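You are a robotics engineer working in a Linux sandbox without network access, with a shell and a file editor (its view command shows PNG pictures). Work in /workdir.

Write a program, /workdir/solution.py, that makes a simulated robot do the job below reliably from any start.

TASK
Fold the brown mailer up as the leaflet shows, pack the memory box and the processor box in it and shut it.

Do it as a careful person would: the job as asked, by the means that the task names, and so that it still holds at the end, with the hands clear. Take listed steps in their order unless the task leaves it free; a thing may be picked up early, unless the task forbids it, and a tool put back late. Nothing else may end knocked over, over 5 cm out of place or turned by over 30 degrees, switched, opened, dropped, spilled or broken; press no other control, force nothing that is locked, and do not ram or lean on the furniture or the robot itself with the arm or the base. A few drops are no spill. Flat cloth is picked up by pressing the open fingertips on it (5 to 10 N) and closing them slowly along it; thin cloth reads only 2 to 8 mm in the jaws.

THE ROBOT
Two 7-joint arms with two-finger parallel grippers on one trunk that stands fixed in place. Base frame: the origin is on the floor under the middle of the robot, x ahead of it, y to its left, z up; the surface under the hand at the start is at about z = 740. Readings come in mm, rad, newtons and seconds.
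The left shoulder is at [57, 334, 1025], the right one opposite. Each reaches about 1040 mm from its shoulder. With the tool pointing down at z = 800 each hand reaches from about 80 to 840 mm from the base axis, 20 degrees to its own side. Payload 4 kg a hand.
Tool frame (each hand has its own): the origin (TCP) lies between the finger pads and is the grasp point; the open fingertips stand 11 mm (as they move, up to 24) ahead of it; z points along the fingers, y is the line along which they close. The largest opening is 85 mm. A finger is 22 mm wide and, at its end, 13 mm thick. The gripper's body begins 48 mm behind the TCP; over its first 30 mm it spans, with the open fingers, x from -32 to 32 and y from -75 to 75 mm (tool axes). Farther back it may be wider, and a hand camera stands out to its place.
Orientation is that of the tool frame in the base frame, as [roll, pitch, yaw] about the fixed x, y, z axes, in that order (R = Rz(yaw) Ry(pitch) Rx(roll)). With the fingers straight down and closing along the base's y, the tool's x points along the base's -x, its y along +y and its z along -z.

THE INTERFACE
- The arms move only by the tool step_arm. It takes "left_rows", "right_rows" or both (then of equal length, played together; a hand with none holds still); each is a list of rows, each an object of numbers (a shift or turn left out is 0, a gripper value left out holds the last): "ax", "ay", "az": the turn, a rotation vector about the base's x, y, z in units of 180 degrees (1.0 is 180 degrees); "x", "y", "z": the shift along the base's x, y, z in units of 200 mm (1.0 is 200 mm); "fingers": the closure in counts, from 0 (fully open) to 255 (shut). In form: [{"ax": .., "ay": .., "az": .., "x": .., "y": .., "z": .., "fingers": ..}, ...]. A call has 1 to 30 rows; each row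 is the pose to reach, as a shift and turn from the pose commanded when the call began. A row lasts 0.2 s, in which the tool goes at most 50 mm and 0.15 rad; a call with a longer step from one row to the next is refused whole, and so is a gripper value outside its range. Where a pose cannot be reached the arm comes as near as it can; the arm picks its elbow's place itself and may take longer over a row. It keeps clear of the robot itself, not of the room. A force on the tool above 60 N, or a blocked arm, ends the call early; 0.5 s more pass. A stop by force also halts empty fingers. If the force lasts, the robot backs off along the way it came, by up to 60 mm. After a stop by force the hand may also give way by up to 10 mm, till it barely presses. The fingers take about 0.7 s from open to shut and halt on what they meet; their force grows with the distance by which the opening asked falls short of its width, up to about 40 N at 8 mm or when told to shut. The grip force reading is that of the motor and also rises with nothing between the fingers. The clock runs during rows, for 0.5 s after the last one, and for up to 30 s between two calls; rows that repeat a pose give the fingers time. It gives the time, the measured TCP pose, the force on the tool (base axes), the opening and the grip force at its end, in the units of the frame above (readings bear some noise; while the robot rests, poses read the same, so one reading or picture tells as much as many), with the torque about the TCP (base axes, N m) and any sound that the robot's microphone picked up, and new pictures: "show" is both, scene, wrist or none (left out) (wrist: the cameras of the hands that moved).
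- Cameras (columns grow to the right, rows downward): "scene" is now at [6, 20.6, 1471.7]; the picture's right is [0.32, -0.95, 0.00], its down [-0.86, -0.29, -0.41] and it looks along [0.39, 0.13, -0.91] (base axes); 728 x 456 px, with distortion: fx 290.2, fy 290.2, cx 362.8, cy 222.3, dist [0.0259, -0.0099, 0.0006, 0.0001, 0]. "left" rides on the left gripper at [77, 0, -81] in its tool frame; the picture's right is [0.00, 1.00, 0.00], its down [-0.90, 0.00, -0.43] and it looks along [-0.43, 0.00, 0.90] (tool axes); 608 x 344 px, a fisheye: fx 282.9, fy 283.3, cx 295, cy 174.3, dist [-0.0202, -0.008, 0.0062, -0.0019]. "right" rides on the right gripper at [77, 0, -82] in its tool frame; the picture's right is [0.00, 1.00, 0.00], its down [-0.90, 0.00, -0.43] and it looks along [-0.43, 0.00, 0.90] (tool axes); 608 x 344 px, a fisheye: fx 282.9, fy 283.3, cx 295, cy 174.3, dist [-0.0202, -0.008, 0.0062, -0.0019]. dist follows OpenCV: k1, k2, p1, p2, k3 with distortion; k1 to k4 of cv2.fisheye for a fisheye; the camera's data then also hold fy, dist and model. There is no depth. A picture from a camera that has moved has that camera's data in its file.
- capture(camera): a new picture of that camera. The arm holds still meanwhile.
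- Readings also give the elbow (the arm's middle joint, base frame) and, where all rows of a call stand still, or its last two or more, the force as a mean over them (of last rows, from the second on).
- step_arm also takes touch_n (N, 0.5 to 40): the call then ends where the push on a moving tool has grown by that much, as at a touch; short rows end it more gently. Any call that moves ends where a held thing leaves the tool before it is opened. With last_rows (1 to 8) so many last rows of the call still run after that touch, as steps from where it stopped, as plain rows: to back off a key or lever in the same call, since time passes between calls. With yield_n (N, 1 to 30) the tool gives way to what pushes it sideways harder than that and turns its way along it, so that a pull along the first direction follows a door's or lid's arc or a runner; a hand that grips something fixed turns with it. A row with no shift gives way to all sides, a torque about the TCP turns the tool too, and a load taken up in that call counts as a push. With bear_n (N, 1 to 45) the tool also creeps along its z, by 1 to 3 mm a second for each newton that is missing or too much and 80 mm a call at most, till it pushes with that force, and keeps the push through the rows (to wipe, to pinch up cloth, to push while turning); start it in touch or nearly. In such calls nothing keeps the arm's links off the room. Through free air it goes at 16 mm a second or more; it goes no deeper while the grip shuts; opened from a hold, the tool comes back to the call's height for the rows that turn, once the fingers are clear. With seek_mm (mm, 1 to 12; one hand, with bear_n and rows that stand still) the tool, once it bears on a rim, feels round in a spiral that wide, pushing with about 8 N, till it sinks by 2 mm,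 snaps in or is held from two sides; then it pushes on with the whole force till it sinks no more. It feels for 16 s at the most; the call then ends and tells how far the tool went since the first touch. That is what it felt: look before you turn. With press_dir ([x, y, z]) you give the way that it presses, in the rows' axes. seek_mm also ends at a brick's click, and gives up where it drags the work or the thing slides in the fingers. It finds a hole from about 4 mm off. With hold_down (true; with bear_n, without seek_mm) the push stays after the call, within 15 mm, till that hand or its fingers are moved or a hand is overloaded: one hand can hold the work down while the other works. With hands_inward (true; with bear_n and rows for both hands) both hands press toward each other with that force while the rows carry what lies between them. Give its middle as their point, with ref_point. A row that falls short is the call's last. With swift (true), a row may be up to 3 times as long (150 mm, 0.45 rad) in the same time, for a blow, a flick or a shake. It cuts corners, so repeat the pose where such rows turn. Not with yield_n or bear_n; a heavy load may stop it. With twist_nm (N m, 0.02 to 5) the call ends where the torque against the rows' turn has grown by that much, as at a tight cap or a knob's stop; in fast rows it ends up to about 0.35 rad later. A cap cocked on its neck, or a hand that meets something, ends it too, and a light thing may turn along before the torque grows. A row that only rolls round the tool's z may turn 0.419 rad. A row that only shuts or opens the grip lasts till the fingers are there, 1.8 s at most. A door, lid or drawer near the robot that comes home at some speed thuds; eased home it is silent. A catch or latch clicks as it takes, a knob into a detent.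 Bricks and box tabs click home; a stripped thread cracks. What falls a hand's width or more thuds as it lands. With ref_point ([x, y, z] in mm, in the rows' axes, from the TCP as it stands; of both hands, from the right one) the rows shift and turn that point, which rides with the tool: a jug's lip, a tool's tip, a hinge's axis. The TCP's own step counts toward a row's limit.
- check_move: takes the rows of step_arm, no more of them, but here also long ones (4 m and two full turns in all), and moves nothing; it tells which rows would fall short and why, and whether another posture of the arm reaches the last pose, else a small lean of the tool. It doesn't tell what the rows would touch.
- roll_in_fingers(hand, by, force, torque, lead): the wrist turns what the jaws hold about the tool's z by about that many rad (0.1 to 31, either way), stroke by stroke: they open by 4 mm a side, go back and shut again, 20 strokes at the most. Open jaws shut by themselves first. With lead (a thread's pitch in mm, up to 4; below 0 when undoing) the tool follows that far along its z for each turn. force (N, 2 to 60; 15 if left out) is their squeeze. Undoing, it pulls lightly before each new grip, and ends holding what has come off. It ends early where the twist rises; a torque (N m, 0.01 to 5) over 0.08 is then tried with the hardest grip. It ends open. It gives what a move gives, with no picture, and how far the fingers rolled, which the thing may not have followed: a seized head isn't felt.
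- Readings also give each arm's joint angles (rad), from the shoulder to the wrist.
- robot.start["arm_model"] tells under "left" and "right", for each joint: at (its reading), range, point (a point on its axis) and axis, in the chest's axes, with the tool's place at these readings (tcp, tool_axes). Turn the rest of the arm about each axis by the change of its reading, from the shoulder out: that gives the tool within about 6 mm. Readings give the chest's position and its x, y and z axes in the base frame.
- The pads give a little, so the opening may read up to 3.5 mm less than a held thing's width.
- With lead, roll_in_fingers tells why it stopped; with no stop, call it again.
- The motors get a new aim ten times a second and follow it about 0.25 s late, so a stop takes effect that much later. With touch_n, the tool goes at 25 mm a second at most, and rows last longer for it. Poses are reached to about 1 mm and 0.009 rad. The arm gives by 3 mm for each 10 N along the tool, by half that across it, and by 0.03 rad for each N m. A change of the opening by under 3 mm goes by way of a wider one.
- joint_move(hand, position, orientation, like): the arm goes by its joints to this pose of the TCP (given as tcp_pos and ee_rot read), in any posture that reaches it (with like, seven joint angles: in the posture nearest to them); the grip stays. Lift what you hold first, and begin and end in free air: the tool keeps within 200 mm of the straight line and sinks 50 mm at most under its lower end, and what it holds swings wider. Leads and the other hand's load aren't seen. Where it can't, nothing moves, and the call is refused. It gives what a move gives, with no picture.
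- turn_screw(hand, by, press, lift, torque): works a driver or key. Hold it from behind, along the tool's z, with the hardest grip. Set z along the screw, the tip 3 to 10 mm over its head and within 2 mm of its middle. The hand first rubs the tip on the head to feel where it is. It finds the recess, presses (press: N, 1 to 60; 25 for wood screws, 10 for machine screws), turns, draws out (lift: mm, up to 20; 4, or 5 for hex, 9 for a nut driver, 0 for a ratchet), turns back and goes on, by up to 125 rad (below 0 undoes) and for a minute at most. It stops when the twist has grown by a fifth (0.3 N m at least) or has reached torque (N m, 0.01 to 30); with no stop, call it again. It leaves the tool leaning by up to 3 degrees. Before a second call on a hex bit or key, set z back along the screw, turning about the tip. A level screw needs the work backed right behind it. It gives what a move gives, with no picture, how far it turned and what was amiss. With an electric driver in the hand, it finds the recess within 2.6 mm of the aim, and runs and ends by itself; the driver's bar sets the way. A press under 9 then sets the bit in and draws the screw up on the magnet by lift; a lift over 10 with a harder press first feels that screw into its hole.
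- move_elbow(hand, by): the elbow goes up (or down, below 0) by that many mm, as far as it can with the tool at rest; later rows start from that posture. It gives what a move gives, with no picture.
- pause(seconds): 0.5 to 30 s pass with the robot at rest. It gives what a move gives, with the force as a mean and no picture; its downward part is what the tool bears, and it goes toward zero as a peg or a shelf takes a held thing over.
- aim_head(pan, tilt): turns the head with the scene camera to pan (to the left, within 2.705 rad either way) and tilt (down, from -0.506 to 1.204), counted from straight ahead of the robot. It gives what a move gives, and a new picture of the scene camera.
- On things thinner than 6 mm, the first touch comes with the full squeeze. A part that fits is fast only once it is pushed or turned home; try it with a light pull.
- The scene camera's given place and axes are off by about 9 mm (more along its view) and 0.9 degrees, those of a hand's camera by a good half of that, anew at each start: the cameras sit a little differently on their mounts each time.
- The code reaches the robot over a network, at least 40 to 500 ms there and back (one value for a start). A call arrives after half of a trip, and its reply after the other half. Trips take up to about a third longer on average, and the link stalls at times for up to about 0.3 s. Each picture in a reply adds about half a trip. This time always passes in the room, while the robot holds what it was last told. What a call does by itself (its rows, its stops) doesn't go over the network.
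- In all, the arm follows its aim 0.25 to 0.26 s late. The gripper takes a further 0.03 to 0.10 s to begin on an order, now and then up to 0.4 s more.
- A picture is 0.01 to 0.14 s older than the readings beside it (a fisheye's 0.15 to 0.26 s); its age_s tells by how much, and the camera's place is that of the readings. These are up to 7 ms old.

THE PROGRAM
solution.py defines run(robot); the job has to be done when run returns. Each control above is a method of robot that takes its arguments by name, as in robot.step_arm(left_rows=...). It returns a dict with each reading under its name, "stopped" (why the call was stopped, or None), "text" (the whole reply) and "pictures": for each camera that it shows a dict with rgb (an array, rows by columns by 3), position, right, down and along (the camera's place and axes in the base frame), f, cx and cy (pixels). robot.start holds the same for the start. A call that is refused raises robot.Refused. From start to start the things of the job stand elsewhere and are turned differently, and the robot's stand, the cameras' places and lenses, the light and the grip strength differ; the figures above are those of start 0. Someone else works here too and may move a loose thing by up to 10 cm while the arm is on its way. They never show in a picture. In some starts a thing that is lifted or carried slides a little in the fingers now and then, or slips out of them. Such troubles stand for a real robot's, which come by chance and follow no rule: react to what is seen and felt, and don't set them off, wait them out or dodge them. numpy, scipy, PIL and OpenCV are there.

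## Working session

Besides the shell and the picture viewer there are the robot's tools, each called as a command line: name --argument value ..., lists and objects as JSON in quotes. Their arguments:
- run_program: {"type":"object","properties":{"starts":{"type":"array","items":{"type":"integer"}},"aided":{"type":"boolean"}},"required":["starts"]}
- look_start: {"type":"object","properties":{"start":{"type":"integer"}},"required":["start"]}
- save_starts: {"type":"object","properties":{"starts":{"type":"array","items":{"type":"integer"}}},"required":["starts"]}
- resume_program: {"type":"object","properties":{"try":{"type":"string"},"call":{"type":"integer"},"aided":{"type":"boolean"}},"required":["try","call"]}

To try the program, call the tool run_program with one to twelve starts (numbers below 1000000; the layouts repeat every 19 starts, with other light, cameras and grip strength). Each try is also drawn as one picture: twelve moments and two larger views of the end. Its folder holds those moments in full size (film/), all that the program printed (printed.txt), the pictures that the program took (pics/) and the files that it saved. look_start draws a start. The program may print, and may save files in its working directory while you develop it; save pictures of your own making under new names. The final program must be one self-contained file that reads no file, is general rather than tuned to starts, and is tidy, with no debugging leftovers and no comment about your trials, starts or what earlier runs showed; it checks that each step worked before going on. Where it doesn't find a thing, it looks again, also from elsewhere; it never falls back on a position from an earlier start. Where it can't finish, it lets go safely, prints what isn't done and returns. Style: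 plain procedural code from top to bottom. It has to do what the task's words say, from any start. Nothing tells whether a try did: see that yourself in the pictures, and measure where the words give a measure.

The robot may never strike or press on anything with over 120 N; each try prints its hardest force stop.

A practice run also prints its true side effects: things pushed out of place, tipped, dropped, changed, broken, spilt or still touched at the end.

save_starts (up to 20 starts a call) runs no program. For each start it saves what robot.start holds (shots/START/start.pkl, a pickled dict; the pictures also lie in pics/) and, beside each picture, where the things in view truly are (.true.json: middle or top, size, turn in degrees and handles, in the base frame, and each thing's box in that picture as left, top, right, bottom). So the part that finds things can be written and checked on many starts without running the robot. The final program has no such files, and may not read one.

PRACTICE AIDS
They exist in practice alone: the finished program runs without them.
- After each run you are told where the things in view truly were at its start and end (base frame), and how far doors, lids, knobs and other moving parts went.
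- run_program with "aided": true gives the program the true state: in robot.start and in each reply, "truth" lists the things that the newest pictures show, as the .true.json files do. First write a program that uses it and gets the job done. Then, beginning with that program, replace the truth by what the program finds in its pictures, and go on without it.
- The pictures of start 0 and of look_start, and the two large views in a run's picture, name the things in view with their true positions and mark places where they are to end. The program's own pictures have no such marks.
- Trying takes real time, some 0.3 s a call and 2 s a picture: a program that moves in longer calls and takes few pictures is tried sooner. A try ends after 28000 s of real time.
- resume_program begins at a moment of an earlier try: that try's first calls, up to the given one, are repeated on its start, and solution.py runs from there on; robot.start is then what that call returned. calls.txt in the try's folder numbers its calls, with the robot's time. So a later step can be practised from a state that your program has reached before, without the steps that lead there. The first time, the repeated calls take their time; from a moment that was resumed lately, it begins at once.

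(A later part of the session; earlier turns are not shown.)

```bash
cd /workdir; cat src/2_see.py
```

```text
# ---------------------------------------------------------------- the mailer's model

def mirrored(half):
    return half + [(-u, v) for u, v in half[::-1]]


def panels():
    """For each panel: the panel it hangs on, a point of its crease, the way from there into it, its outline."""
    table = {
        'floor': (None, None, None, mirrored([(85.7, -51.1), (85.7, 51.1)])),
        'front': ('floor', -51.1 * V, -V, mirrored([(0, -96.5), (7, -99), (12, -106.7), (83.3, -106.7), (83.3, -51.1)])),
        'back': ('floor', 51.1 * V, V, mirrored([(83.3, 51.1), (83.3, 107.1)])),
        'lid': ('back', 107.1 * V, V, mirrored([(77.5, 107.1), (77.5, 206.7)])),
        'flap': ('lid', 206.7 * V, V, mirrored([(74, 206.7), (74, 238), (69, 250), (56, 258)])),
    }
    for hand, side in SIDE.items():
        ear = [(83.3, 53), (128, 53), (131, 57), (131, 89), (107, 103.7), (83.3, 105.3)]
        for name, parent, crease, outline in (
                ('front ear', 'front', 83.3, [(u, -v) for u, v in ear]),
                ('back ear', 'back', 83.3, ear),
                ('outer', 'floor', 85.7, [(85.7, -51.1), (141.7, -51.1), (141.7, 51.1), (85.7, 51.1)]),
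                ('top', hand + ' outer', 141.7, [(141.7, -49), (146.6, -49), (146.6, 49), (141.7, 49)]),
                ('inner', hand + ' top', 146.6, [(146.6, -48.5), (201.5, -45.5), (201.5, 45.5), (146.6, 48.5)]),
                ('wing', 'lid', 77.5, [(77.5, 108), (95, 114.5), (112, 130), (126, 151), (126, 186), (77.5, 202.5)])):
            table[hand + ' ' + name] = parent, side * crease * U, side * U, [(side * u, v) for u, v in outline]
    return table


def rim_of(outline):
    """Points all round an outline, and the outward direction at each."""
    corners = np.c_[outline, np.zeros(len(outline))]
    sides = np.roll(corners, -1, 0) - corners
    sense = np.sign(np.cross(corners, sides)[:, 2].sum())
    points, outwards = [], []
    for corner, side in zip(corners, sides):
        count = int(length(side) / 5) + 1 if length(side) else 0
        points += [corner + side * (k + 0.5) / count for k in range(count)]
        outwards += [sense * np.cross(side, UP) / length(side) for _ in range(count)]
    return np.array(points), np.array(outwards)


PANELS = panels()
RIMS = {name: rim_of(panel[3]) for name, panel in PANELS.items()}
CREASES = [name for name in PANELS if name != 'floor']
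RIM_ENDS = np.cumsum([len(points) for points, _ in RIMS.values()])[:-1]


def model(place, angles):
    """The rim points of all panels in the base frame, with their outward directions and their panels' normals."""
    frames = {'floor': (yawed(place[2]), to_base(UP, place))}
    for name in CREASES:
        parent, crease, way, _ = PANELS[name]
        frame, origin = frames[parent]
        folded = frame @ turn(np.cross(way, UP) * np.radians(angles[name]))
        frames[name] = folded, origin + (frame - folded) @ crease
    parts = [(points @ frames[name][0].T + frames[name][1], outwards @ frames[name][0].T,
              np.tile(frames[name][0][:, 2], (len(points), 1))) for name, (points, outwards) in RIMS.items()]
    return [np.concatenate(part) for part in zip(*parts)]


# ---------------------------------------------------------------- pictures

def project(picture, points, mounts=None):
    """Pixels of points, allowing for how the camera sits on its mount."""
    mount = (mounts or now.mounts)[picture['camera']]
    frame = np.c_[picture['right'], picture['down'], picture['along']]
    seen = ((points - picture['position']) @ frame - mount[:3]) @ turn(np.radians(mount[3:]))
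    x, y, z, k = seen[..., 0], seen[..., 1], seen[..., 2], picture['dist']
    if picture['model'] == 'fisheye':
        radius = np.hypot(x, y) + 1e-9
        angle = np.minimum(np.arctan2(radius, z), 1.6)
        scale = angle * np.polyval([k[3], k[2], k[1], k[0], 1], angle ** 2) / radius
        x, y = x * scale, y * scale
    else:
        x, y = np.clip([x, y] / np.maximum(z, 1), -1.6, 1.6)
        square = x * x + y * y
        scale = np.polyval([k[4], k[1], k[0], 1], square)
        x, y = (x * scale + 2 * k[2] * x * y + k[3] * (square + 2 * x * x),
                y * scale + 2 * k[3] * x * y + k[2] * (square + 2 * y * y))
    return np.stack([picture['cx'] + picture['f'] * x, picture['cy'] + picture['fy'] * y], -1)


def sample(image, pixels, outside=0.0):
    pixels = pixels.astype(np.float32)
    return cv2.remap(image, pixels[..., 0], pixels[..., 1], cv2.INTER_LINEAR, borderValue=outside)


def grid(corner, far_corner, cell, z):
    """Points of a level grid, with x along its rows and y along its columns."""
    x, y = np.meshgrid(*(np.arange(a, b, cell) for a, b in zip(corner, far_corner)), indexing='ij')
    return np.stack([x, y, np.full(x.shape, z)], -1)


def take(camera):
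    """A new picture with maps of its colours, all measured against the table's own colour.

    warmth is 0 on the table and 1 on the card; sure is 1 on card, -1 on the table and 0 on other things."""
    picture = dict(now.robot.capture(camera=camera)['pictures'][camera], camera=camera)
    red, green, blue = cv2.split(np.log(cv2.GaussianBlur(picture['rgb'].astype(np.float32), (0, 0), 0.7) + 6))
    warmth, violet, light = 2 * (red - blue), (red + blue) / 2 - green, (red + green + blue) / 3
    pixels = project(picture, grid((330, -370), (620, 350), 5, now.table))
    levels = np.array([sample(cv2.blur(image, (5, 5)), pixels).ravel() for image in (warmth, violet, light)])
    levels = levels[:, levels[2] > max(np.percentile(levels[2], 90) - 1, 3)]
    levels = levels[:, np.abs(levels[0] - np.percentile(levels[0], 12)) < 0.1]
    warmth, violet, light = warmth - np.median(levels[0]), violet - np.median(levels[1]), light - np.percentile(levels[2], 70)
    lit = light > -1.2
    glaring = (light > 0.1) & (warmth > 0.42) & (violet > 0)
    picture['orange'] = np.float32(lit & (violet < 0.16) & (glaring | (warmth > 1.42) & (violet > 0.04 - 0.14 * warmth)))
    picture['purple'] = np.float32(lit & (violet > np.where(light > 0, 0.07, 0.15)) & (warmth < 0.2))
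    card = lit & (warmth > 0.6) & (warmth < 1.42) & (violet < 0)
    table = lit & (np.abs(warmth) < 0.2) & (np.abs(violet) < 0.07) & (light < 0.25)
    picture.update(warmth=warmth, light=light, sure=np.float32(card) - table)
    return picture


def outline_mask(picture, points):
    mask = np.zeros(picture['sure'].shape, np.float32)
    for polygon in np.split(project(picture, points), RIM_ENDS):
        cv2.fillPoly(mask, [np.int32(polygon * 8)], 1, shift=3)
    return mask


def best_match(evidence, cells, outlines, yaws, rim):
    """Where outlines cover most evidence and leave least in a rim round them: x, y, yaw and a score up to 1."""
    cell = cells[1, 0, 0] - cells[0, 0, 0]
    half = int((max(length(corner) for outline in outlines for corner in outline) + rim) / cell) + 1
    padded = np.pad(np.float32(evidence), half)
    best = (0, 0, 0, -np.inf)
    for yaw in yaws:
        shape = np.zeros((2 * half + 1,) * 2, np.float32)
        for outline in outlines:
            cv2.fillPoly(shape, [np.int32((outline @ yawed(yaw)[:2, :2].T / cell + half)[:, ::-1] * 8)], 1, shift=3)
        grown = cv2.dilate(shape, cv2.getStructuringElement(cv2.MORPH_ELLIPSE, (2 * int(rim / cell) + 1,) * 2))
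        _, score, _, (j, i) = cv2.minMaxLoc(cv2.matchTemplate(padded, (2 * shape - grown) / grown.sum(), cv2.TM_CCORR))
        if score > best[3]:
            best = (*cells[i, j, :2], yaw, score)
    return best


# ---------------------------------------------------------------- fitting the model

MOUNT_SPREAD = {'scene': [9, 9, 14, 0.9, 0.9, 0.9], 'left': [5, 5, 8, 0.5, 0.5, 0.5], 'right': [5, 5, 8, 0.5, 0.5, 0.5]}


def edges_in(picture, span):
    """Looks up to span pixels across the model's outline for the card's edge.

    Returns the rim points that found it, their side of the card, the pixels found, the directions across,
    and how many rim points the picture contradicts."""
    points, outwards, normals = model(now.place, now.angles)
    pixels = project(picture, points)
    along = project(picture, points + np.cross(outwards, normals)) - pixels
    across = along[:, ::-1] * (1, -1) / (np.linalg.norm(along, axis=1)[:, None] + 1e-9)
    across *= np.sign(((project(picture, points + outwards) - pixels) * across).sum(1))[:, None]
    sides = np.sign(((project(picture, points + normals) - pixels) * across).sum(1))[:, None]
    pixels = project(picture, points + sides * normals)
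    lines = pixels[:, None] + across[:, None] * np.arange(-span - 3, span + 4)[:, None]
    covered = sample(outline_mask(picture, points), lines, 1)
    free = covered[:, span + 5:span + 7].max(1) < 0.3
    warmth, sure = np.clip(sample(picture['warmth'], lines), 0, 1), sample(picture['sure'], lines)
    count = 2 * span + 1
    drop = (sure[:, 1:count + 1] - sure[:, 5:count + 5] + sure[:, :count] - sure[:, 6:]) / 4
    step = (warmth[:, 2:count + 2] - warmth[:, 4:count + 4]) * (drop > 0.6)
    rows, best = np.arange(len(points)), np.argmax(step * (1 - 0.4 * np.linspace(-1, 1, count) ** 2), 1)
    window = warmth[rows[:, None], best[:, None] + np.arange(7)]
    inner, outer = window[:, :2].mean(1), window[:, 5:].mean(1)
    offset = best - span - 1.5 + (window[:, 2:5].sum(1) - 3 * outer) / np.maximum(inner - outer, 0.3)
    found = free & (step[rows, best] > 0.25)
    against = free & ((sure[:, span + 6] > 0.7) | ((sure[:, span] < -0.7) & (covered[:, span - 1] > 0.9)))
    return np.flatnonzero(found), sides[found], (pixels + across * offset[:, None])[found], across[found], against.sum()


def fit(pictures, creases=(), cameras=(), spans=(8, 5, 3, 3)):
    """Fits the mailer's place, and the angles and camera mounts named, to the card's edges in pictures.

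    Returns the share of the outline that agrees with them."""
    start = np.r_[now.place, [now.angles[name] for name in creases], np.ravel([now.mounts[name] for name in cameras])]
    spread = np.r_[20, 20, 10, np.full(len(creases), 4), np.ravel([MOUNT_SPREAD[name] for name in cameras])]
    values = np.zeros(len(start))

    def unpack(change):
        place, angles, mounts = np.split(start + change * spread, [3, 3 + len(creases)])
        return (place, {**now.angles, **dict(zip(creases, angles))},
                {**now.mounts, **dict(zip(cameras, mounts.reshape(-1, 6)))})

    def misfit(change):
        place, angles, mounts = unpack(change)
        points, _, normals = model(place, angles)
        return np.concatenate([((project(picture, points[rim] + sides * normals[rim], mounts) - pixels) * across).sum(1)
                               for picture, (rim, sides, pixels, across, _) in zip(pictures, edges)])

    for span in spans:
        edges = [edges_in(picture, span) for picture in pictures]
        errors = misfit(values)
        slopes = np.array([(misfit(values + step) - errors) / 0.01 for step in 0.01 * np.eye(len(values))]).T
        change = np.zeros(len(values))
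        for width in (span, span / 2, span / 4, span / 4):
            weighted = slopes.T * 0.3 / (1 + ((errors + slopes @ change) / width) ** 2)
            change = -np.linalg.solve(weighted @ slopes + np.eye(len(values)), weighted @ errors + values)
        values += change
        now.place, now.angles, now.mounts = unpack(values)
    agreeing = (np.abs(misfit(values)) < 1.5).sum()
    return agreeing / (agreeing + sum(edge[4] for edge in edges) + 10)


def cover(pictures, place, angles):
    """How many pixels of card the model covers, less those of the table."""
    points = model(place, angles)[0]
    return sum((outline_mask(picture, points) * picture['sure']).sum() for picture in pictures)


def find_blank():
    """Finds the flat blank anywhere on the table. Returns the picture."""
    cells = grid((120, -560), (840, 440), 5, now.table + 2)
    outlines = [vec(*panel[3]) for panel in PANELS.values()]
    for pan, tilt in (None, None), (0.1, 0.95), (-0.35, 0.95), HEAD:
        if pan is not None:
            now.robot.aim_head(pan=pan, tilt=tilt)
        picture = take('scene')
        *place, score = best_match(sample(picture['sure'], project(picture, cells)), cells, outlines, range(-180, 180, 3), 25)
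        now.place = vec(*place)
        if score > 0.35 and fit([picture]) > 0.7:
            mark('blank', '%.2f' % score)  #dev
            return picture
    raise Trouble('the flat mailer was not found')


def fit_guess(pictures, place, angles, guess):
    """Seeks the guessed angles far and wide and then fits the model. Returns its agreement, place and angles."""
    now.place, now.angles = place, {**angles, **guess}
    for name in 2 * list(guess):
        now.angles[name] = max((angle for angle in guess[name] + np.arange(-150, 70, 5.0) if angle >= -30), key=lambda angle:
                               cover(pictures, place, {**now.angles, name: angle}) - 6 * abs(angle - guess[name]))
    agreement = fit(pictures, [name for name in CREASES if abs(now.angles[name]) > 3 or name in guess])
    return agreement, now.place, now.angles


def look(hand, *guesses):
    """Measures the mailer's place and angles anew, given guesses at the angles that the last step has changed."""
    guesses = guesses or ({},)
    for _ in range(3):
        pictures, place, angles = [take(hand), take('scene')], now.place, now.angles
        fits = [fit_guess(pictures, place, angles, guess) for guess in guesses]
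        good = max(result[0] for result in fits) - 0.05
        agreement, now.place, now.angles = next(result for result in fits if result[0] > good)
        seen(hand, agreement, guesses[-1])  #dev
        if agreement > 0.6:
            return
        now.angles = {**angles, **guesses[0]}
        for reach, turned in (110, 30), (36, 15), (12, 6):
            now.place = max((now.place + (x * reach, y * reach, yaw * turned)
                             for x in np.linspace(-1, 1, 7) for y in np.linspace(-1, 1, 7) for yaw in np.linspace(-1, 1, 5)),
                            key=lambda place: cover(pictures, place, now.angles))
    raise Trouble('the mailer does not look as it should')


def calibrate():
    """Finds how the cameras sit on their mounts, from pictures of the flat blank taken from several sides."""
    middle = np.r_[np.clip(to_base(PIVOT)[:2], (370, -190), (500, -40)), -90]
    for _ in range(3):
        pictures = [find_blank()]
        for hand, side in SIDE.items():
            for point, tool in (((side * 110, 0, 200), outward(hand, 30)), ((side * 60, -20, 170), leaning(side * 12, -10, -V)),
                                ((side * 150, -56, 130), outward(hand, 42))):
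                come_down(hand, at(point, tool, TIP, SHUT, middle), 100)
                pictures.append(take(hand))
            move(hand, [at((side * 330, -56, 170), outward(hand, 30), TIP, SHUT, middle)], 45, 0)
        pictures.append(take('scene'))
        agreement = fit(pictures, cameras=list(MOUNT_SPREAD), spans=(24, 16, 10, 6, 4, 3, 3))
        seen('calibrated', agreement, {}, now.mounts)  #dev
        if agreement > 0.85:
            return
        now.mounts = {camera: np.zeros(6) for camera in MOUNT_SPREAD}
    raise Trouble('the cameras do not agree on where the mailer lies')
```

```bash
cd /workdir; cat src/3_boxes.py
```

```text
# ---------------------------------------------------------------- the boxes

BOXES = {'memory box': ('orange', 98, 44), 'processor box': ('purple', 54, 54)}
BOX_HEIGHT = 17


def box_in(picture, name, cells):
    """The place of a box's top on a grid, or None. A top shows its colour, a white label and often glare."""
    colour, long, wide = BOXES[name]
    pixels, cell = project(picture, cells), cells[1, 0, 0] - cells[0, 0, 0]

    def square(reach):
        return np.ones((2 * int(reach / cell) + 1,) * 2)

    folded = outline_mask(picture, model(now.place, now.angles)[0]) * (now.angles['back'] > 45)
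    coloured = np.uint8(sample(picture[colour] - folded, pixels) > 0.5)
    light = sample(picture['light'], pixels)
    plain = sample(np.abs(picture['sure']) + picture['orange'] + picture['purple'], pixels)
    near, top = cv2.dilate(coloured, square(18)), coloured
    for _ in range(int(long / 12)):
        top = top | cv2.dilate(top, square(6)) & (light > 0.22) & (plain < 0.9)
    top = cv2.morphologyEx(top, cv2.MORPH_CLOSE, square(7))
    evidence = np.where(top, 1, np.where(near & (light > -0.55), 0.3 - 1.3 * plain, -1))
    outline = vec((-1, -1), (1, -1), (1, 1), (-1, 1)) * (long / 2, wide / 2)
    *place, score = best_match(evidence, cells, [outline], range(0, 90 if long == wide else 180, 2), 8)
    share = coloured[(np.abs(to_mailer(cells, place)[..., :2]) < (long / 2, wide / 2)).all(-1)].mean()
    mark('box', name, vec(*place), '%.2f' % score, '%.2f' % share, true_box(name))  #dev
    return vec(*place) if score > 0.45 and share > 0.1 else None


def find_box(name):
    """Finds a box anywhere on the table."""
    cells = grid((170, -480), (800, 480), 3, now.table + BOX_HEIGHT)
    place = box_in(take('scene'), name, cells)
    if place is None:
        for hand in HANDS:
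            if pose(hand)[0][2] > now.table + 100:
                stand_by(hand)
        place = box_in(take('scene'), name, cells)
    if place is None:
        for x, y in (420, 200), (540, 180), (420, 20):
            come_down('left', at((0, 0, 250), leaning(0, 0, U), TIP, 0, (x, y, -90)), 250)
            place = box_in(take('left'), name, cells)
            if place is not None:
                break
        stand_by('left')
    if place is None:
        raise Trouble('the %s was not found' % name)
    return place


def box_tool(name, place):
    """The heading for gripping a box that leaves the fingers most room."""
    _, long, wide = BOXES[name]
    headings = [wrap(place[2] + by + 70) - 70 for by in range(0, 360, 90 if long == wide else 180)]

    def room(heading):
        fingers = to_base([(0, wide / 2 + 18, 0), (0, -wide / 2 - 18, 0)], (*place[:2], heading))
        return min([40] + [length(np.maximum(np.abs(to_mailer(finger, other)[:2]) - vec(*BOXES[key][1:]) / 2, 0))
                           for key, other in now.boxes.items() if key != name for finger in fingers])

    return max(headings, key=lambda heading: room(heading) - 0.1 * abs(heading + 70))


def at_box(place, w, fingers=None, back=0):
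    return at((-back, 0, w), leaning(0, 0, U), TIP, fingers, place)


def grip_height(name):
    return 8 - TIP[2] + tip_reach(BOXES[name][2])


def holds_box(name):
    return abs(gap('left') + 1.5 - BOXES[name][2]) < 4.5


def pick_up(name):
    """Grips a box near its top with the left hand and lifts it. Returns where it lay, with the hand's heading."""
    wide = BOXES[name][2]
    place = now.boxes[name]
    for _ in range(6):
        view = np.r_[place[:2], box_tool(name, place)]
        come_down('left', at_box(view, 105, closure(wide + 22), 35), 105)
        place = box_in(take('left'), name, grid(view[:2] - 150, view[:2] + 150, 1.5, now.table + BOX_HEIGHT + 1))
        if place is None:
            place = find_box(name)
            continue
        if length(place[:2] - view[:2]) > 25:
            continue
        place[2] = view[2] + wrap(place[2] - view[2], 90)
        come_down('left', at_box(place, 24, closure(wide + 22)), 60)
        if not move('left', [at_box(place, grip_height(name))], 5, touch_n=5):
            grip('left', SHUT)
            mark('gripped', gap('left'))  #dev
            if holds_box(name):
                play({'left': route('left', [at_box(place, 14), at_box(place, 45)], 12)})
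                if holds_box(name):
                    return place
            grip('left', closure(wide + 22))
        move('left', [at_box(place, 60)], 20, 0)
    raise Trouble('the %s could not be picked up' % name)


def off_the_way(points, target):
    """How far points lie from all that the blank passes over as it slides to the target and turns there."""
    middle, rim = to_base(PIVOT, target), model(now.place, now.angles)[0]
    passed = np.concatenate([rim + (middle - to_base(PIVOT)) * t for t in np.linspace(0, 1, 12)])
    return np.minimum(np.linalg.norm(points - middle, axis=-1) - SWEEP, KDTree(passed).query(points)[0])


def in_the_way(name, target):
    _, long, wide = BOXES[name]
    corners = to_base([(u * long / 2, v * wide / 2, 0) for u in (-1, 0, 1) for v in (-1, 0, 1)], now.boxes[name])
    return off_the_way(corners, target).min() < 15


def free_spot(picture, name, target):
    """A clear place on the table that the blank will not pass over."""
    cells = grid((now.back - 410, -100), (now.back + 30, 520), 4, now.table)
    pixels = project(picture, cells)
    free = cv2.medianBlur(np.uint8((sample(picture['sure'], pixels) < -0.3) & (sample(picture['light'], pixels) > -0.7)), 3)
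    free[np.linalg.norm(cells[..., :2] - now.boxes[name][:2], axis=-1) < length(BOXES[name][1:]) / 2 + 12] = 1
    free[[0, -1]] = free[:, [0, -1]] = 0
    room = np.minimum(4 * cv2.distanceTransform(free, cv2.DIST_L2, 5), off_the_way(cells, target))
    merit = np.minimum(room, 80) - 0.03 * np.linalg.norm(cells[..., :2] - now.boxes[name][:2], axis=-1)
    best = np.unravel_index(np.argmax(merit), merit.shape)
    mark('spot', cells[best], room[best])  #dev
    if room[best] < 50:
        raise Trouble('there is no room to set the %s aside' % name)
    return cells[best][:2]


def clear_the_way(target):
    """Sets aside the boxes that lie on the blank or where it has to go."""
    for _ in range(6):
        now.boxes = {name: find_box(name) for name in BOXES}
        picture = find_blank()
        names = [name for name in BOXES if in_the_way(name, target)]
        if not names:
            return
        name = max(names, key=lambda key: now.boxes[key][0])
        spot = free_spot(picture, name, target)
        place = np.r_[spot, pick_up(name)[2]]
        low = grip_height(name)
        play({'left': over('left', at_box(place, low + 6), 45)})
        if holds_box(name):
            move('left', [at_box(place, low - 4)], 3, 0, touch_n=3)
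        grip('left', closure(BOXES[name][2] + 16))
        move('left', [at_box(place, 30), at_box(place, 150)], 30, 0)
        stand_by('left')
    raise Trouble('the boxes could not be set aside')


def inside(name):
    """Where along the mailer the memory box's white label or the processor box's colour shows in it, or None."""
    come_down('left', at((-75, -18, 110), outward('left', 10), fingers=0), 100)
    look('left')
    picture = take('left')
    sign = picture['purple'] if name == 'processor box' else np.float32(picture['warmth'] < 0.6)
    cells = grid((-76, -44), (76, 44), 2, 2 + BOX_HEIGHT)
    points = cells[sample(sign, project(picture, to_base(cells))) > 0.5]
    mark('inside', name, 4 * len(points), np.percentile(points[:, 0], [2, 98]) if len(points) else '', true_box(name))  #dev
    return np.percentile(points[:, 0], [2, 98]).mean() if len(points) > 100 else None


def upright(u, v, w, fingers=None):
    return at((u, v, w), leaning(0, 0, U), fingers=fingers)


def put_in(name, floor):
    """Fetches a box and lowers it into the mailer as far as the fingers have room."""
    move('left', [upright(-250, -20, 105)], 45, 0)
    now.boxes[name] = find_box(name)
    pick_up(name)
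    come_down('left', upright(-190, -20, 70), 45)
    if holds_box(name):
        move('left', [upright(-180, -20, 95), upright(-120, -20, 95), upright(-10, -20, 85)], 35)
    if holds_box(name):
        low = floor + grip_height(name)
        move('left', [upright(-10, -17, 58), upright(-10, -2, low + 22), upright(-10, 0, low + 14)], 7)
        for above in (10, 6, 3, 0, -3):
            if force('left')[2] < 4:
                move('left', [upright(-10, 0, low + above)], rest=1)
        mark('lowered', fingertip('left'))  #dev
        grip('left', closure(BOXES[name][2] + 6))
        move('left', [upright(-10, 0, low + 22), upright(-10, -14, 65), upright(-10, -22, 100)], 10, 0)


def draw_to_middle(u, top):
    """Slides a box in the mailer by a fingertip on its top, out of the way of the wings."""
    come_down('left', upright(u, -4, top + 10, SHUT), 100)
    if move('left', [upright(u, -4, top - 4)], 3, 0, touch_n=4):
        move('left', [shifted('left', vec(-2 - u, 0, -1))], 3)
    mark('drawn', fingertip('left'))  #dev
    move('left', [shifted('left', 10 * UP), upright(-10, -20, 100)], 10, 0)


def pack(name, floor):
    """Lays a box in the middle of the mailer, on what is at a height there."""
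    hold_for_side('left')
    for _ in range(7):
        u = inside(name)
        if u is None:
            put_in(name, floor)
        elif abs(u) > 64 - BOXES[name][1] / 2:
            draw_to_middle(u, floor + BOX_HEIGHT)
        elif DEVARGS.pop('nudge', 0):  #dev
            draw_to_middle(u, floor + BOX_HEIGHT)  #dev
        else:
            return
    raise Trouble('the %s did not get into the middle of the mailer' % name)
```

```bash
cd /workdir; cat src/4_fold.py
```

```text
# ---------------------------------------------------------------- turning the blank

SPOTS = [(175, 0), (-175, 0), (114, 0), (-114, 0), (100, -78), (-100, -78), (100, 78), (-100, 78),
         (45, -76), (-45, -76), (50, 170), (-50, 170), (0, 228), (0, 150), (0, -20)]


def place_about(pivot, yaw):
    return np.r_[(pivot - yawed(yaw) @ PIVOT)[:2], yaw]


def stroke_places(target):
    """Places for one stroke: the blank first slides to the target, then turns by 75 degrees at most.

    The stroke goes a little too far, since the fingers give and creep."""
    start, end = to_base(PIVOT), to_base(PIVOT, target)
    end = end + 3.5 * (end - start) / max(length(end - start), 3.5)
    rest = wrap(target[2] - now.place[2])
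    rest = 1.25 * rest + 2 * np.sign(rest) if abs(rest) > 3 else 0
    by = rest / np.ceil(max(abs(rest), 1) / 75)
    slide = [place_about(start + (end - start) * t, now.place[2])
             for t in np.linspace(0, 1, int(length(end - start) / 12) + 2)]
    return slide + [place_about(end, now.place[2] + by * t) for t in np.linspace(0, 1, int(abs(by) / 4) + 2)[1:]]


def on_spot(hand, spot, place, w):
    return at((*spot, w), yawed(-place[2]) @ leaning(0, -24 * SIDE[hand], V * SIDE[hand]), HEEL, SHUT, place)


def spots_for(places, spots):
    """The two spots that keep the hands farthest apart, within reach and over the table during a stroke."""
    tracks = np.array([to_base([(u, v, 0) for u, v in spots], place) for place in places])
    good = (tracks[:, :, 0].min(0) > now.back - 385) & (tracks[:, :, 0].max(0) < now.back - 65)
    left, right = (good & [all(265 < length(wrist(hand, on_spot(hand, spot, place, 0))) < 705 for place in places)
                           for spot in spots] for hand in HANDS)
    apart = (tracks[:, :, None, 1] - tracks[:, None, :, 1]).min(0) * (left[:, None] & right[None, :])
    if apart.max() < 120:
        raise Trouble('the blank lies where the hands cannot draw it')
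    return {hand: spots[k] for hand, k in zip(HANDS, np.unravel_index(np.argmax(apart), apart.shape))}


def drag_blank(target, choice):
    """One stroke with both fingertips pressed on the blank."""
    places = stroke_places(target)
    spots = spots_for(places, choice)
    mark('spots', spots, places[-1])  #dev
    play({hand: over(hand, on_spot(hand, spots[hand], places[0], 8), 90) for hand in HANDS})
    depth = dict.fromkeys(HANDS, -1.0)
    for _ in range(4):
        play({hand: route(hand, [on_spot(hand, spots[hand], places[0], depth[hand])], 3) for hand in HANDS})
        if all(7 < force(hand)[2] < 16 for hand in HANDS):
            break
        depth = {hand: depth[hand] - 0.3 * (11 - force(hand)[2]) for hand in HANDS}
    play({hand: [on_spot(hand, spots[hand], place, depth[hand]) for place in places + places[-1:]] for hand in HANDS})
    play({hand: route(hand, [on_spot(hand, spots[hand], places[-1], 10),
                             at((0, -110 * SIDE[hand], 130), leaning(0, -24 * SIDE[hand], V * SIDE[hand]), HEEL, SHUT,
                                (*to_base((*spots[hand], 0), places[-1])[:2], 0))]) for hand in HANDS})
    now.place = places[-1]


def leaflet_foot(picture):
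    """How far ahead the table is clear behind the place for folding."""
    cells = grid((500, -205), (900, -65), 2, now.table)
    pixels = project(picture, cells)
    clear = (sample(picture['warmth'], pixels) < 0.21) | (sample(outline_mask(picture, model(now.place, now.angles)[0]), pixels) > 0)
    clear = cv2.morphologyEx(np.uint8(clear), cv2.MORPH_OPEN, np.ones((3, 7)))
    return float(np.median((clear * cells[..., 0]).max(0)))


def feel_table():
    """Measures the table's height by a touch on the blank."""
    come_down('right', at((0, 0, 26), outward('right', 0), fingers=SHUT), 90)
    touched = move('right', [at((0, 0, -15), outward('right', 0))], 4, 0, touch_n=2)
    height = fingertip('right')[2] - 2
    move('right', [at((0, 0, 120), outward('right', 0))], 45, 0)
    mark('table', height)  #dev
    if not touched or height > 10:
        raise Trouble('the table is not where it was expected')
    now.table += height


def lay_out():
    """Brings the blank to the place for folding, with its lid away from the robot."""
    now.back = leaflet_foot(find_blank())
    target = vec(np.clip(now.back - 306, 324, 470), -125, -90)
    mark('target', now.back, target)  #dev
    clear_the_way(target)
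    for _ in range(12):
        off = to_base(PIVOT) - to_base(PIVOT, target)
        if abs(wrap(now.place[2] - target[2])) < 4 and abs(off[0]) < 5 and abs(off[1]) < 12:
            now.place[2] = wrap(now.place[2])
            return
        drag_blank(target, SPOTS)
        find_blank()
    raise Trouble('the blank could not be drawn into place')


# ---------------------------------------------------------------- walls

SET_TIME = 9           # seconds for which a crease is held over, so that it springs back less


def aside(hand, out=150, w=130, lean=42):
    """Takes a hand to where its camera sees the whole mailer."""
    come_down(hand, at((SIDE[hand] * out, -15, w), outward(hand, lean), fingers=SHUT), 100)


def watch(hand, *guesses, out=150):
    aside(hand, out)
    look(hand, *guesses)


def steady(hand, point, lean, newtons):
    """Holds the mailer down with one hand, and makes sure with the other that it lies where it did."""
    for _ in range(3):
        before = now.place
        hold(hand, point, lean, newtons, 100)
        watch(OTHER[hand])
        if length(now.place[:2] - before[:2]) < 8:
            return
    raise Trouble('the mailer does not stay in its place')


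def raise_edge(hand, edge, inward, width, reach, angle, lean=0):
    """Presses the fingertip against the edge of a panel that lies at a low angle and draws it up by friction,
    then gets a lower hold and pushes the panel over, till the finger is reach mm short of the crease."""
    tool = leaning(lean, 0, inward if inward[0] else -V)
    face = (NOSE if tool[:, 0] @ inward > 0 else HEEL) + 7.5 * np.sign(lean) * np.sign(-tool[2, 1]) * V
    come_down(hand, at(edge - 5 * inward + 4 * UP, tool, face, SHUT), 90)
    if move(hand, [shifted(hand, -8 * UP)], 2, 0, touch_n=2):
        expect(fingertip(hand, face)[2] < 2.5, 'the %s hand met something beside the mailer' % hand)
    else:
        move(hand, [at(edge - 5 * inward, tool, face)])
    start = now.aim[hand]
    for first, last in [(0, 30), (8, 54)] if angle < 10 else [(min(angle, 35), 56)]:
        arc = first + (last - first) * np.linspace(0, 1, 10) ** 1.5
        step = (10 + width * (1 - cos(first))) * inward
        for _ in range(6):
            move(hand, [shifted(hand, step)], 3, 3)
            push = -force(hand) @ inward
            push -= 0.7 * max(force(hand)[2], 0) * (push < 5)
            if 5.5 < push < 11:
                break
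            step = np.clip((8 - push) * 0.65, -5, 5) * inward
        expect((fingertip(hand, face) - edge) @ inward < 12 + width * (1 - cos(first + 15)),
               'the %s hand missed the edge of the card' % hand)
        pressed = to_mailer(now.aim[hand][0] + now.aim[hand][1] @ face)
        move(hand, [at(pressed + width * (UP * (sin(a) - sin(arc[0])) - inward * (cos(a) - cos(arc[0]))), tool, face)
                    for a in arc[1:]], rest=0)
        mark('arc')  #dev
        if first == 0:
            move(hand, [raised(start, 24), start], 9, 1)
    move(hand, [at(edge + (width - reach) * inward + 27 * UP, tool, face)], 5, 1, touch_n=11)
    mark('raised')  #dev
    move(hand, [at(edge - 10 * inward + 40 * UP, tool, face), at(edge - 10 * inward + 80 * UP, tool, face)], 20, 0)


def raise_front_wall():
    steady('right', (25, 20, 2), 40, 37)
    now.second_look = 'left', {'front': 35}
    raise_edge('left', vec(-30, -106.7, 0), V, 55.6, -5, now.angles['front'])
    watch('left', {'front': 48})
    expect(now.angles['front'] > 35, 'the front wall could not be raised')


def raise_flap():
    aside('right')
    steady('left', (-25, 20, 2), 40, 37)
    now.second_look = 'right', {'flap': 35}
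    raise_edge('right', vec(10, 258, 0), -V, 51.3, -8, now.angles['flap'], 10)
    watch('right', {'flap': 50})
    expect(now.angles['flap'] > 42, 'the flap could not be raised')


def flap_pinched(wall, fingers=None):
    """Where the fingers hold the upright flap when the lid and the back wall stand at an angle."""
    reach = 155.6 + min(1.5, wall / 40)
    return at((10, 51.1 + reach * cos(wall), 9 + reach * sin(wall)), leaning(0, 0, -U), fingers=fingers)


def fold_back_wall():
    """Carries the flap over the mailer, which takes the lid and the back wall along."""
    steady('left', (-134, -2, 2), 38, 39)
    come_down('right', flap_pinched(0, closure(80)), 90)
    grip('right', SHUT)
    expect(gap('right') > 1, 'the flap could not be gripped')
    move('right', [flap_pinched(wall) for wall in list(range(10, 151, 10)) + [156, 161]], 20)
    mark('back over')  #dev
    wait(SET_TIME)
    move('right', [flap_pinched(wall) for wall in (150, 135, 120, 105, 94, 88)], 20)
    grip('right', closure(34))
    move('right', [shifted('right', 10 * UP), shifted('right', 75 * UP)], 30, 0)
    move('right', [at((150, 20, 220), outward('right', 30), fingers=SHUT)], 45, 0)
    watch('right', {'back': 83, 'lid': 6, 'flap': -17, 'left back ear': -6, 'right back ear': -6})
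    expect(now.angles['back'] > 70, 'the back wall did not stay up')


def make_room():
    """Slides the mailer away from the robot, into the room that the lid has left."""
    if now.place[0] < 390:
        let_up('left')
        drag_blank(vec(435, *now.place[1:]), SPOTS[:2])
        watch('right')


def fold_front_wall():
    hold_for_side('left')
    tool = leaning(0, 0, -V)
    come_down('left', at((-30, -115, 28), tool, fingers=SHUT), 100)
    move('left', [at((-30, v, w), tool) for v, w in ((-80, 34), (-62, 40), (-42, 41), (-28, 32), (-24, 24), (-23, 21))])
    mark('front over')  #dev
    wait(SET_TIME)
    move('left', [at((-30, v, w), tool) for v, w in ((-24, 24), (-28, 32), (-42, 41), (-70, 42), (-85, 90))], 15, 0)
    watch('left', {'front': 89, 'left front ear': -11, 'right front ear': -11})
    expect(now.angles['front'] > 70, 'the front wall did not stay up')


def hold_for_side(hand):
    """Holds the mailer down with the other hand, so that this one can work on its own side."""
    if OTHER[hand] not in now.holding:
        if hand == 'right':
            steady('left', (-24, -8, 2), 28, 30)
        elif now.angles['right outer'] > 45:
            steady('right', (64, -8, 55), 76, 35)
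        else:
            steady('right', (132, 0, 2), 38, 39)


def fold_ears(hand):
    side = SIDE[hand]
    hold_for_side(hand)
    for end in (-1, 1):
        def spot(u, inside):
            swing = 20 * np.clip((20 - inside) / 45, 0, 1) * (end < 0)
            return at((side * u, end * (52 - inside), 15),
                      leaning(side * 62 * cos(swing), 62 * sin(swing), -vec(side * cos(swing), sin(swing), 0)), fingers=SHUT)

        if end < 0:
            come_down(hand, spot(122, -42), 75)
        else:
            move(hand, [spot(145, 28), spot(145, -32), spot(122, -34)], 30, 0)
        move(hand, [spot(*p) for p in ((122, -15), (118, 5), (106, 21), (90, 29), (76, 30), (62, 26))])
        mark('ear over')  #dev
        wait(SET_TIME)
        move(hand, [spot(90, 29), spot(130, 29)], 20, 0)
    move(hand, [at((side * 175, 0, 70), outward(hand, 50))], 30, 0)
    ears = hand + ' front ear', hand + ' back ear'
    watch(hand, {'front': 83, 'back': 81, **dict.fromkeys(ears, 87)})
    expect(min(now.angles[ear] for ear in ears) > 55, 'the %s ears did not stay in' % hand)
    now.ears_in.add(hand)


def raise_inner_wall(hand):
    side = SIDE[hand]
    raise_edge(hand, vec(side * 203.3, 0, 0), -side * U, 57, 15, now.angles[hand + ' inner'])
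    now.angles[hand + ' top'] = 5
    watch(hand, {hand + ' inner': 27}, out=235)
    expect(now.angles[hand + ' inner'] + now.angles[hand + ' top'] > 22, 'the %s side could not be raised' % hand)


def in_box(hand, out, w, lean=0, corner=TIP):
    return at((SIDE[hand] * out, -6, w), outward(hand, lean, -5), corner)


def hold_from_afar(hand):
    """Holds the mailer down with the other hand where it leaves this one room to stand upright in the box."""
    if hand == 'left':
        hold_for_side(hand)
    elif 'left' not in now.holding or fingertip('left')[0] > -100:
        hold('left', (-130, -12, 2), 35, 35)


def side_at(hand, outer, top, inner):
    return {hand + ' outer': outer, hand + ' top': top, hand + ' inner': inner}


def open_side_wall(hand):
    """Presses a side wall that has sprung half open flat again, so that it can be rolled anew."""
    hold_from_afar(hand)
    come_down(hand, at((SIDE[hand] * 60, 0, 58), outward(hand, 0), HEEL, SHUT), 110)
    way = (90, 58, 0), (112, 53, 0), (135, 36, 0), (160, 22, 15), (178, 8, 25), (186, 2.5, 30)
    move(hand, [at((SIDE[hand] * out, 0, w), outward(hand, lean), HEEL) for out, w, lean in way])
    mark('flat')  #dev
    wait(SET_TIME)
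    move(hand, [at((SIDE[hand] * out, 0, w), outward(hand, 10), HEEL) for out, w in ((160, 25), (135, 50), (125, 100))], 15, 0)
    let_up('left', 90)
    watch(hand, side_at(hand, 20, 14, 32), out=235)
    expect(now.angles[hand + ' outer'] < 40, 'the %s side wall could not be opened again' % hand)


def lay_side_wall(hand):
    """Gets under the raised inner wall and stands the side wall up. The fingertip's lower edge then takes over,
    nearer to the crease, where it draws the outer wall upright as it lays the inner wall over the box."""
    def on_arc(radius, a):
        return at((SIDE[hand] * (85.7 + radius * cos(a)), -0.06 * a, 1 + radius * sin(a)), outward(hand, 40, -a / 20), NOSE, SHUT)

    hold_for_side(hand)
    come_down(hand, on_arc(127.5, 7.9), 100)
    arc = (108, 9.6), (99, 16), (95, 25), (93, 35), (91, 45), (87, 55), (83, 65), (80, 75), (79, 85)
    way = [on_arc(*spot) for spot in arc] + [in_box(hand, 100, 65, 40, HEEL)]
    expect(not move(hand, way, rest=0, touch_n=14), 'the %s side wall did not give way' % hand)
    mark('stood')  #dev
    move(hand, [in_box(hand, *spot, HEEL) for spot in ((86, 65.5, 40), (74, 64.5, 38), (63, 62.5, 34), (54, 59, 30))], rest=1)
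    mark('laid')  #dev


def roll_side_wall(hand):
    """Rolls the inner wall down inside."""
    way = [in_box(hand, *spot, HEEL) for spot in ((51, 52, 28), (50, 45, 25), (51, 36, 15), (53, 30, 5))]
    way += [in_box(hand, out, 27) for out in (51, 58, 66)]
    expect(not move(hand, way, 7, touch_n=16), 'the %s inner wall did not go down' % hand)


def push_inner_wall(hand, lean):
    """Pushes the inner wall against the ears with the fingertip leading, so that its tab stands over the slot."""
    for out in np.arange(70.5, 79, 1.5):
        move(hand, [in_box(hand, out, 25, -lean)], 3)
        if -SIDE[hand] * force(hand)[0] > 4 and out > 71:
            break
    mark('pushed', out, lean)  #dev
    expect(-SIDE[hand] * force(hand)[0] > 2, 'the %s inner wall is not in the box' % hand)


def press_side_wall(hand, newtons):
    """Presses on the wall's top with the ledge of the finger, till the tab clicks or the force is reached."""
    while not now.clicked and force(hand)[2] < newtons:
        expect(fingertip(hand)[2] > 12, 'the %s side wall slipped from under the finger' % hand)
        move(hand, [shifted(hand, -2.5 * UP)], 3)


def on_ears(w, width):
    return at((-78, 1, w), outward('left', 80), vec(-11, 0, tip_reach(width)), closure(width))


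def square_walls():
    """Draws the front and back walls upright by their left ears, with jaws that close as they press on them."""
    come_down('left', on_ears(62, 46), 90)
    expect(force('right')[2] > 4, 'the right side wall slipped from under the finger')
    now.ears_in.discard('left')
    play({'left': [on_ears(57, 46), on_ears(54, 46)] + [on_ears(53 - 0.7 * k - 0.02 * k * k, 46 - 3.1 * k)
                                                        for k in (*range(15), 14, 14)]})
    mark('squared')  #dev


def lock_side_wall(hand, lean):
    """One attempt to bring the tab into its slot. The first wall goes home only when the front and back stand upright."""
    hold_from_afar(hand)
    push_inner_wall(hand, lean)
    if hand == 'right':
        press_side_wall(hand, 10)
        mark('ledge')  #dev
        if not now.clicked:
            square_walls()
    press_side_wall(hand, 19)
    mark('pressed', now.clicked)  #dev


def fold_side_wall(hand):
    if hand not in now.ears_in:
        fold_ears(hand)
    outer, top, inner = (now.angles[name] for name in side_at(hand, 0, 0, 0))
    now.clicked = False
    now.second_look = hand, {}, side_at(hand, 45, 30, 60), side_at(hand, 88, 55, 75)
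    if outer + top + inner < 22:
        hold_for_side(hand)
        raise_inner_wall(hand)
    if outer < 75 and top + inner > 68:
        open_side_wall(hand)
    if outer < 75:
        lay_side_wall(hand)
    hold_from_afar(hand)
    if outer >= 75:
        come_down(hand, in_box(hand, 54, 59, 30, HEEL), 100)
    roll_side_wall(hand)
    if DEVARGS.get('fail', {}).pop(hand, 0):  #dev
        push_inner_wall(hand, 0)  #dev
        press_side_wall(hand, 5)  #dev
        raise Trouble('test')  #dev
    for lean in 1.5, 2, 1, 2.5:
        if not now.clicked:
            lock_side_wall(hand, lean)
    move(hand, [in_box(hand, 70, 27), in_box(hand, 55, 40), in_box(hand, 55, 100)], 15)
    expect(now.clicked, 'the %s side wall did not lock' % hand)
    hold(hand, (SIDE[hand] * 64, -8, 55), 76, 35, 100)
    mark('top held', now.clicked)  #dev
    now.angles.update(side_at(hand, 90, 95, 85))
    watch('left')
```

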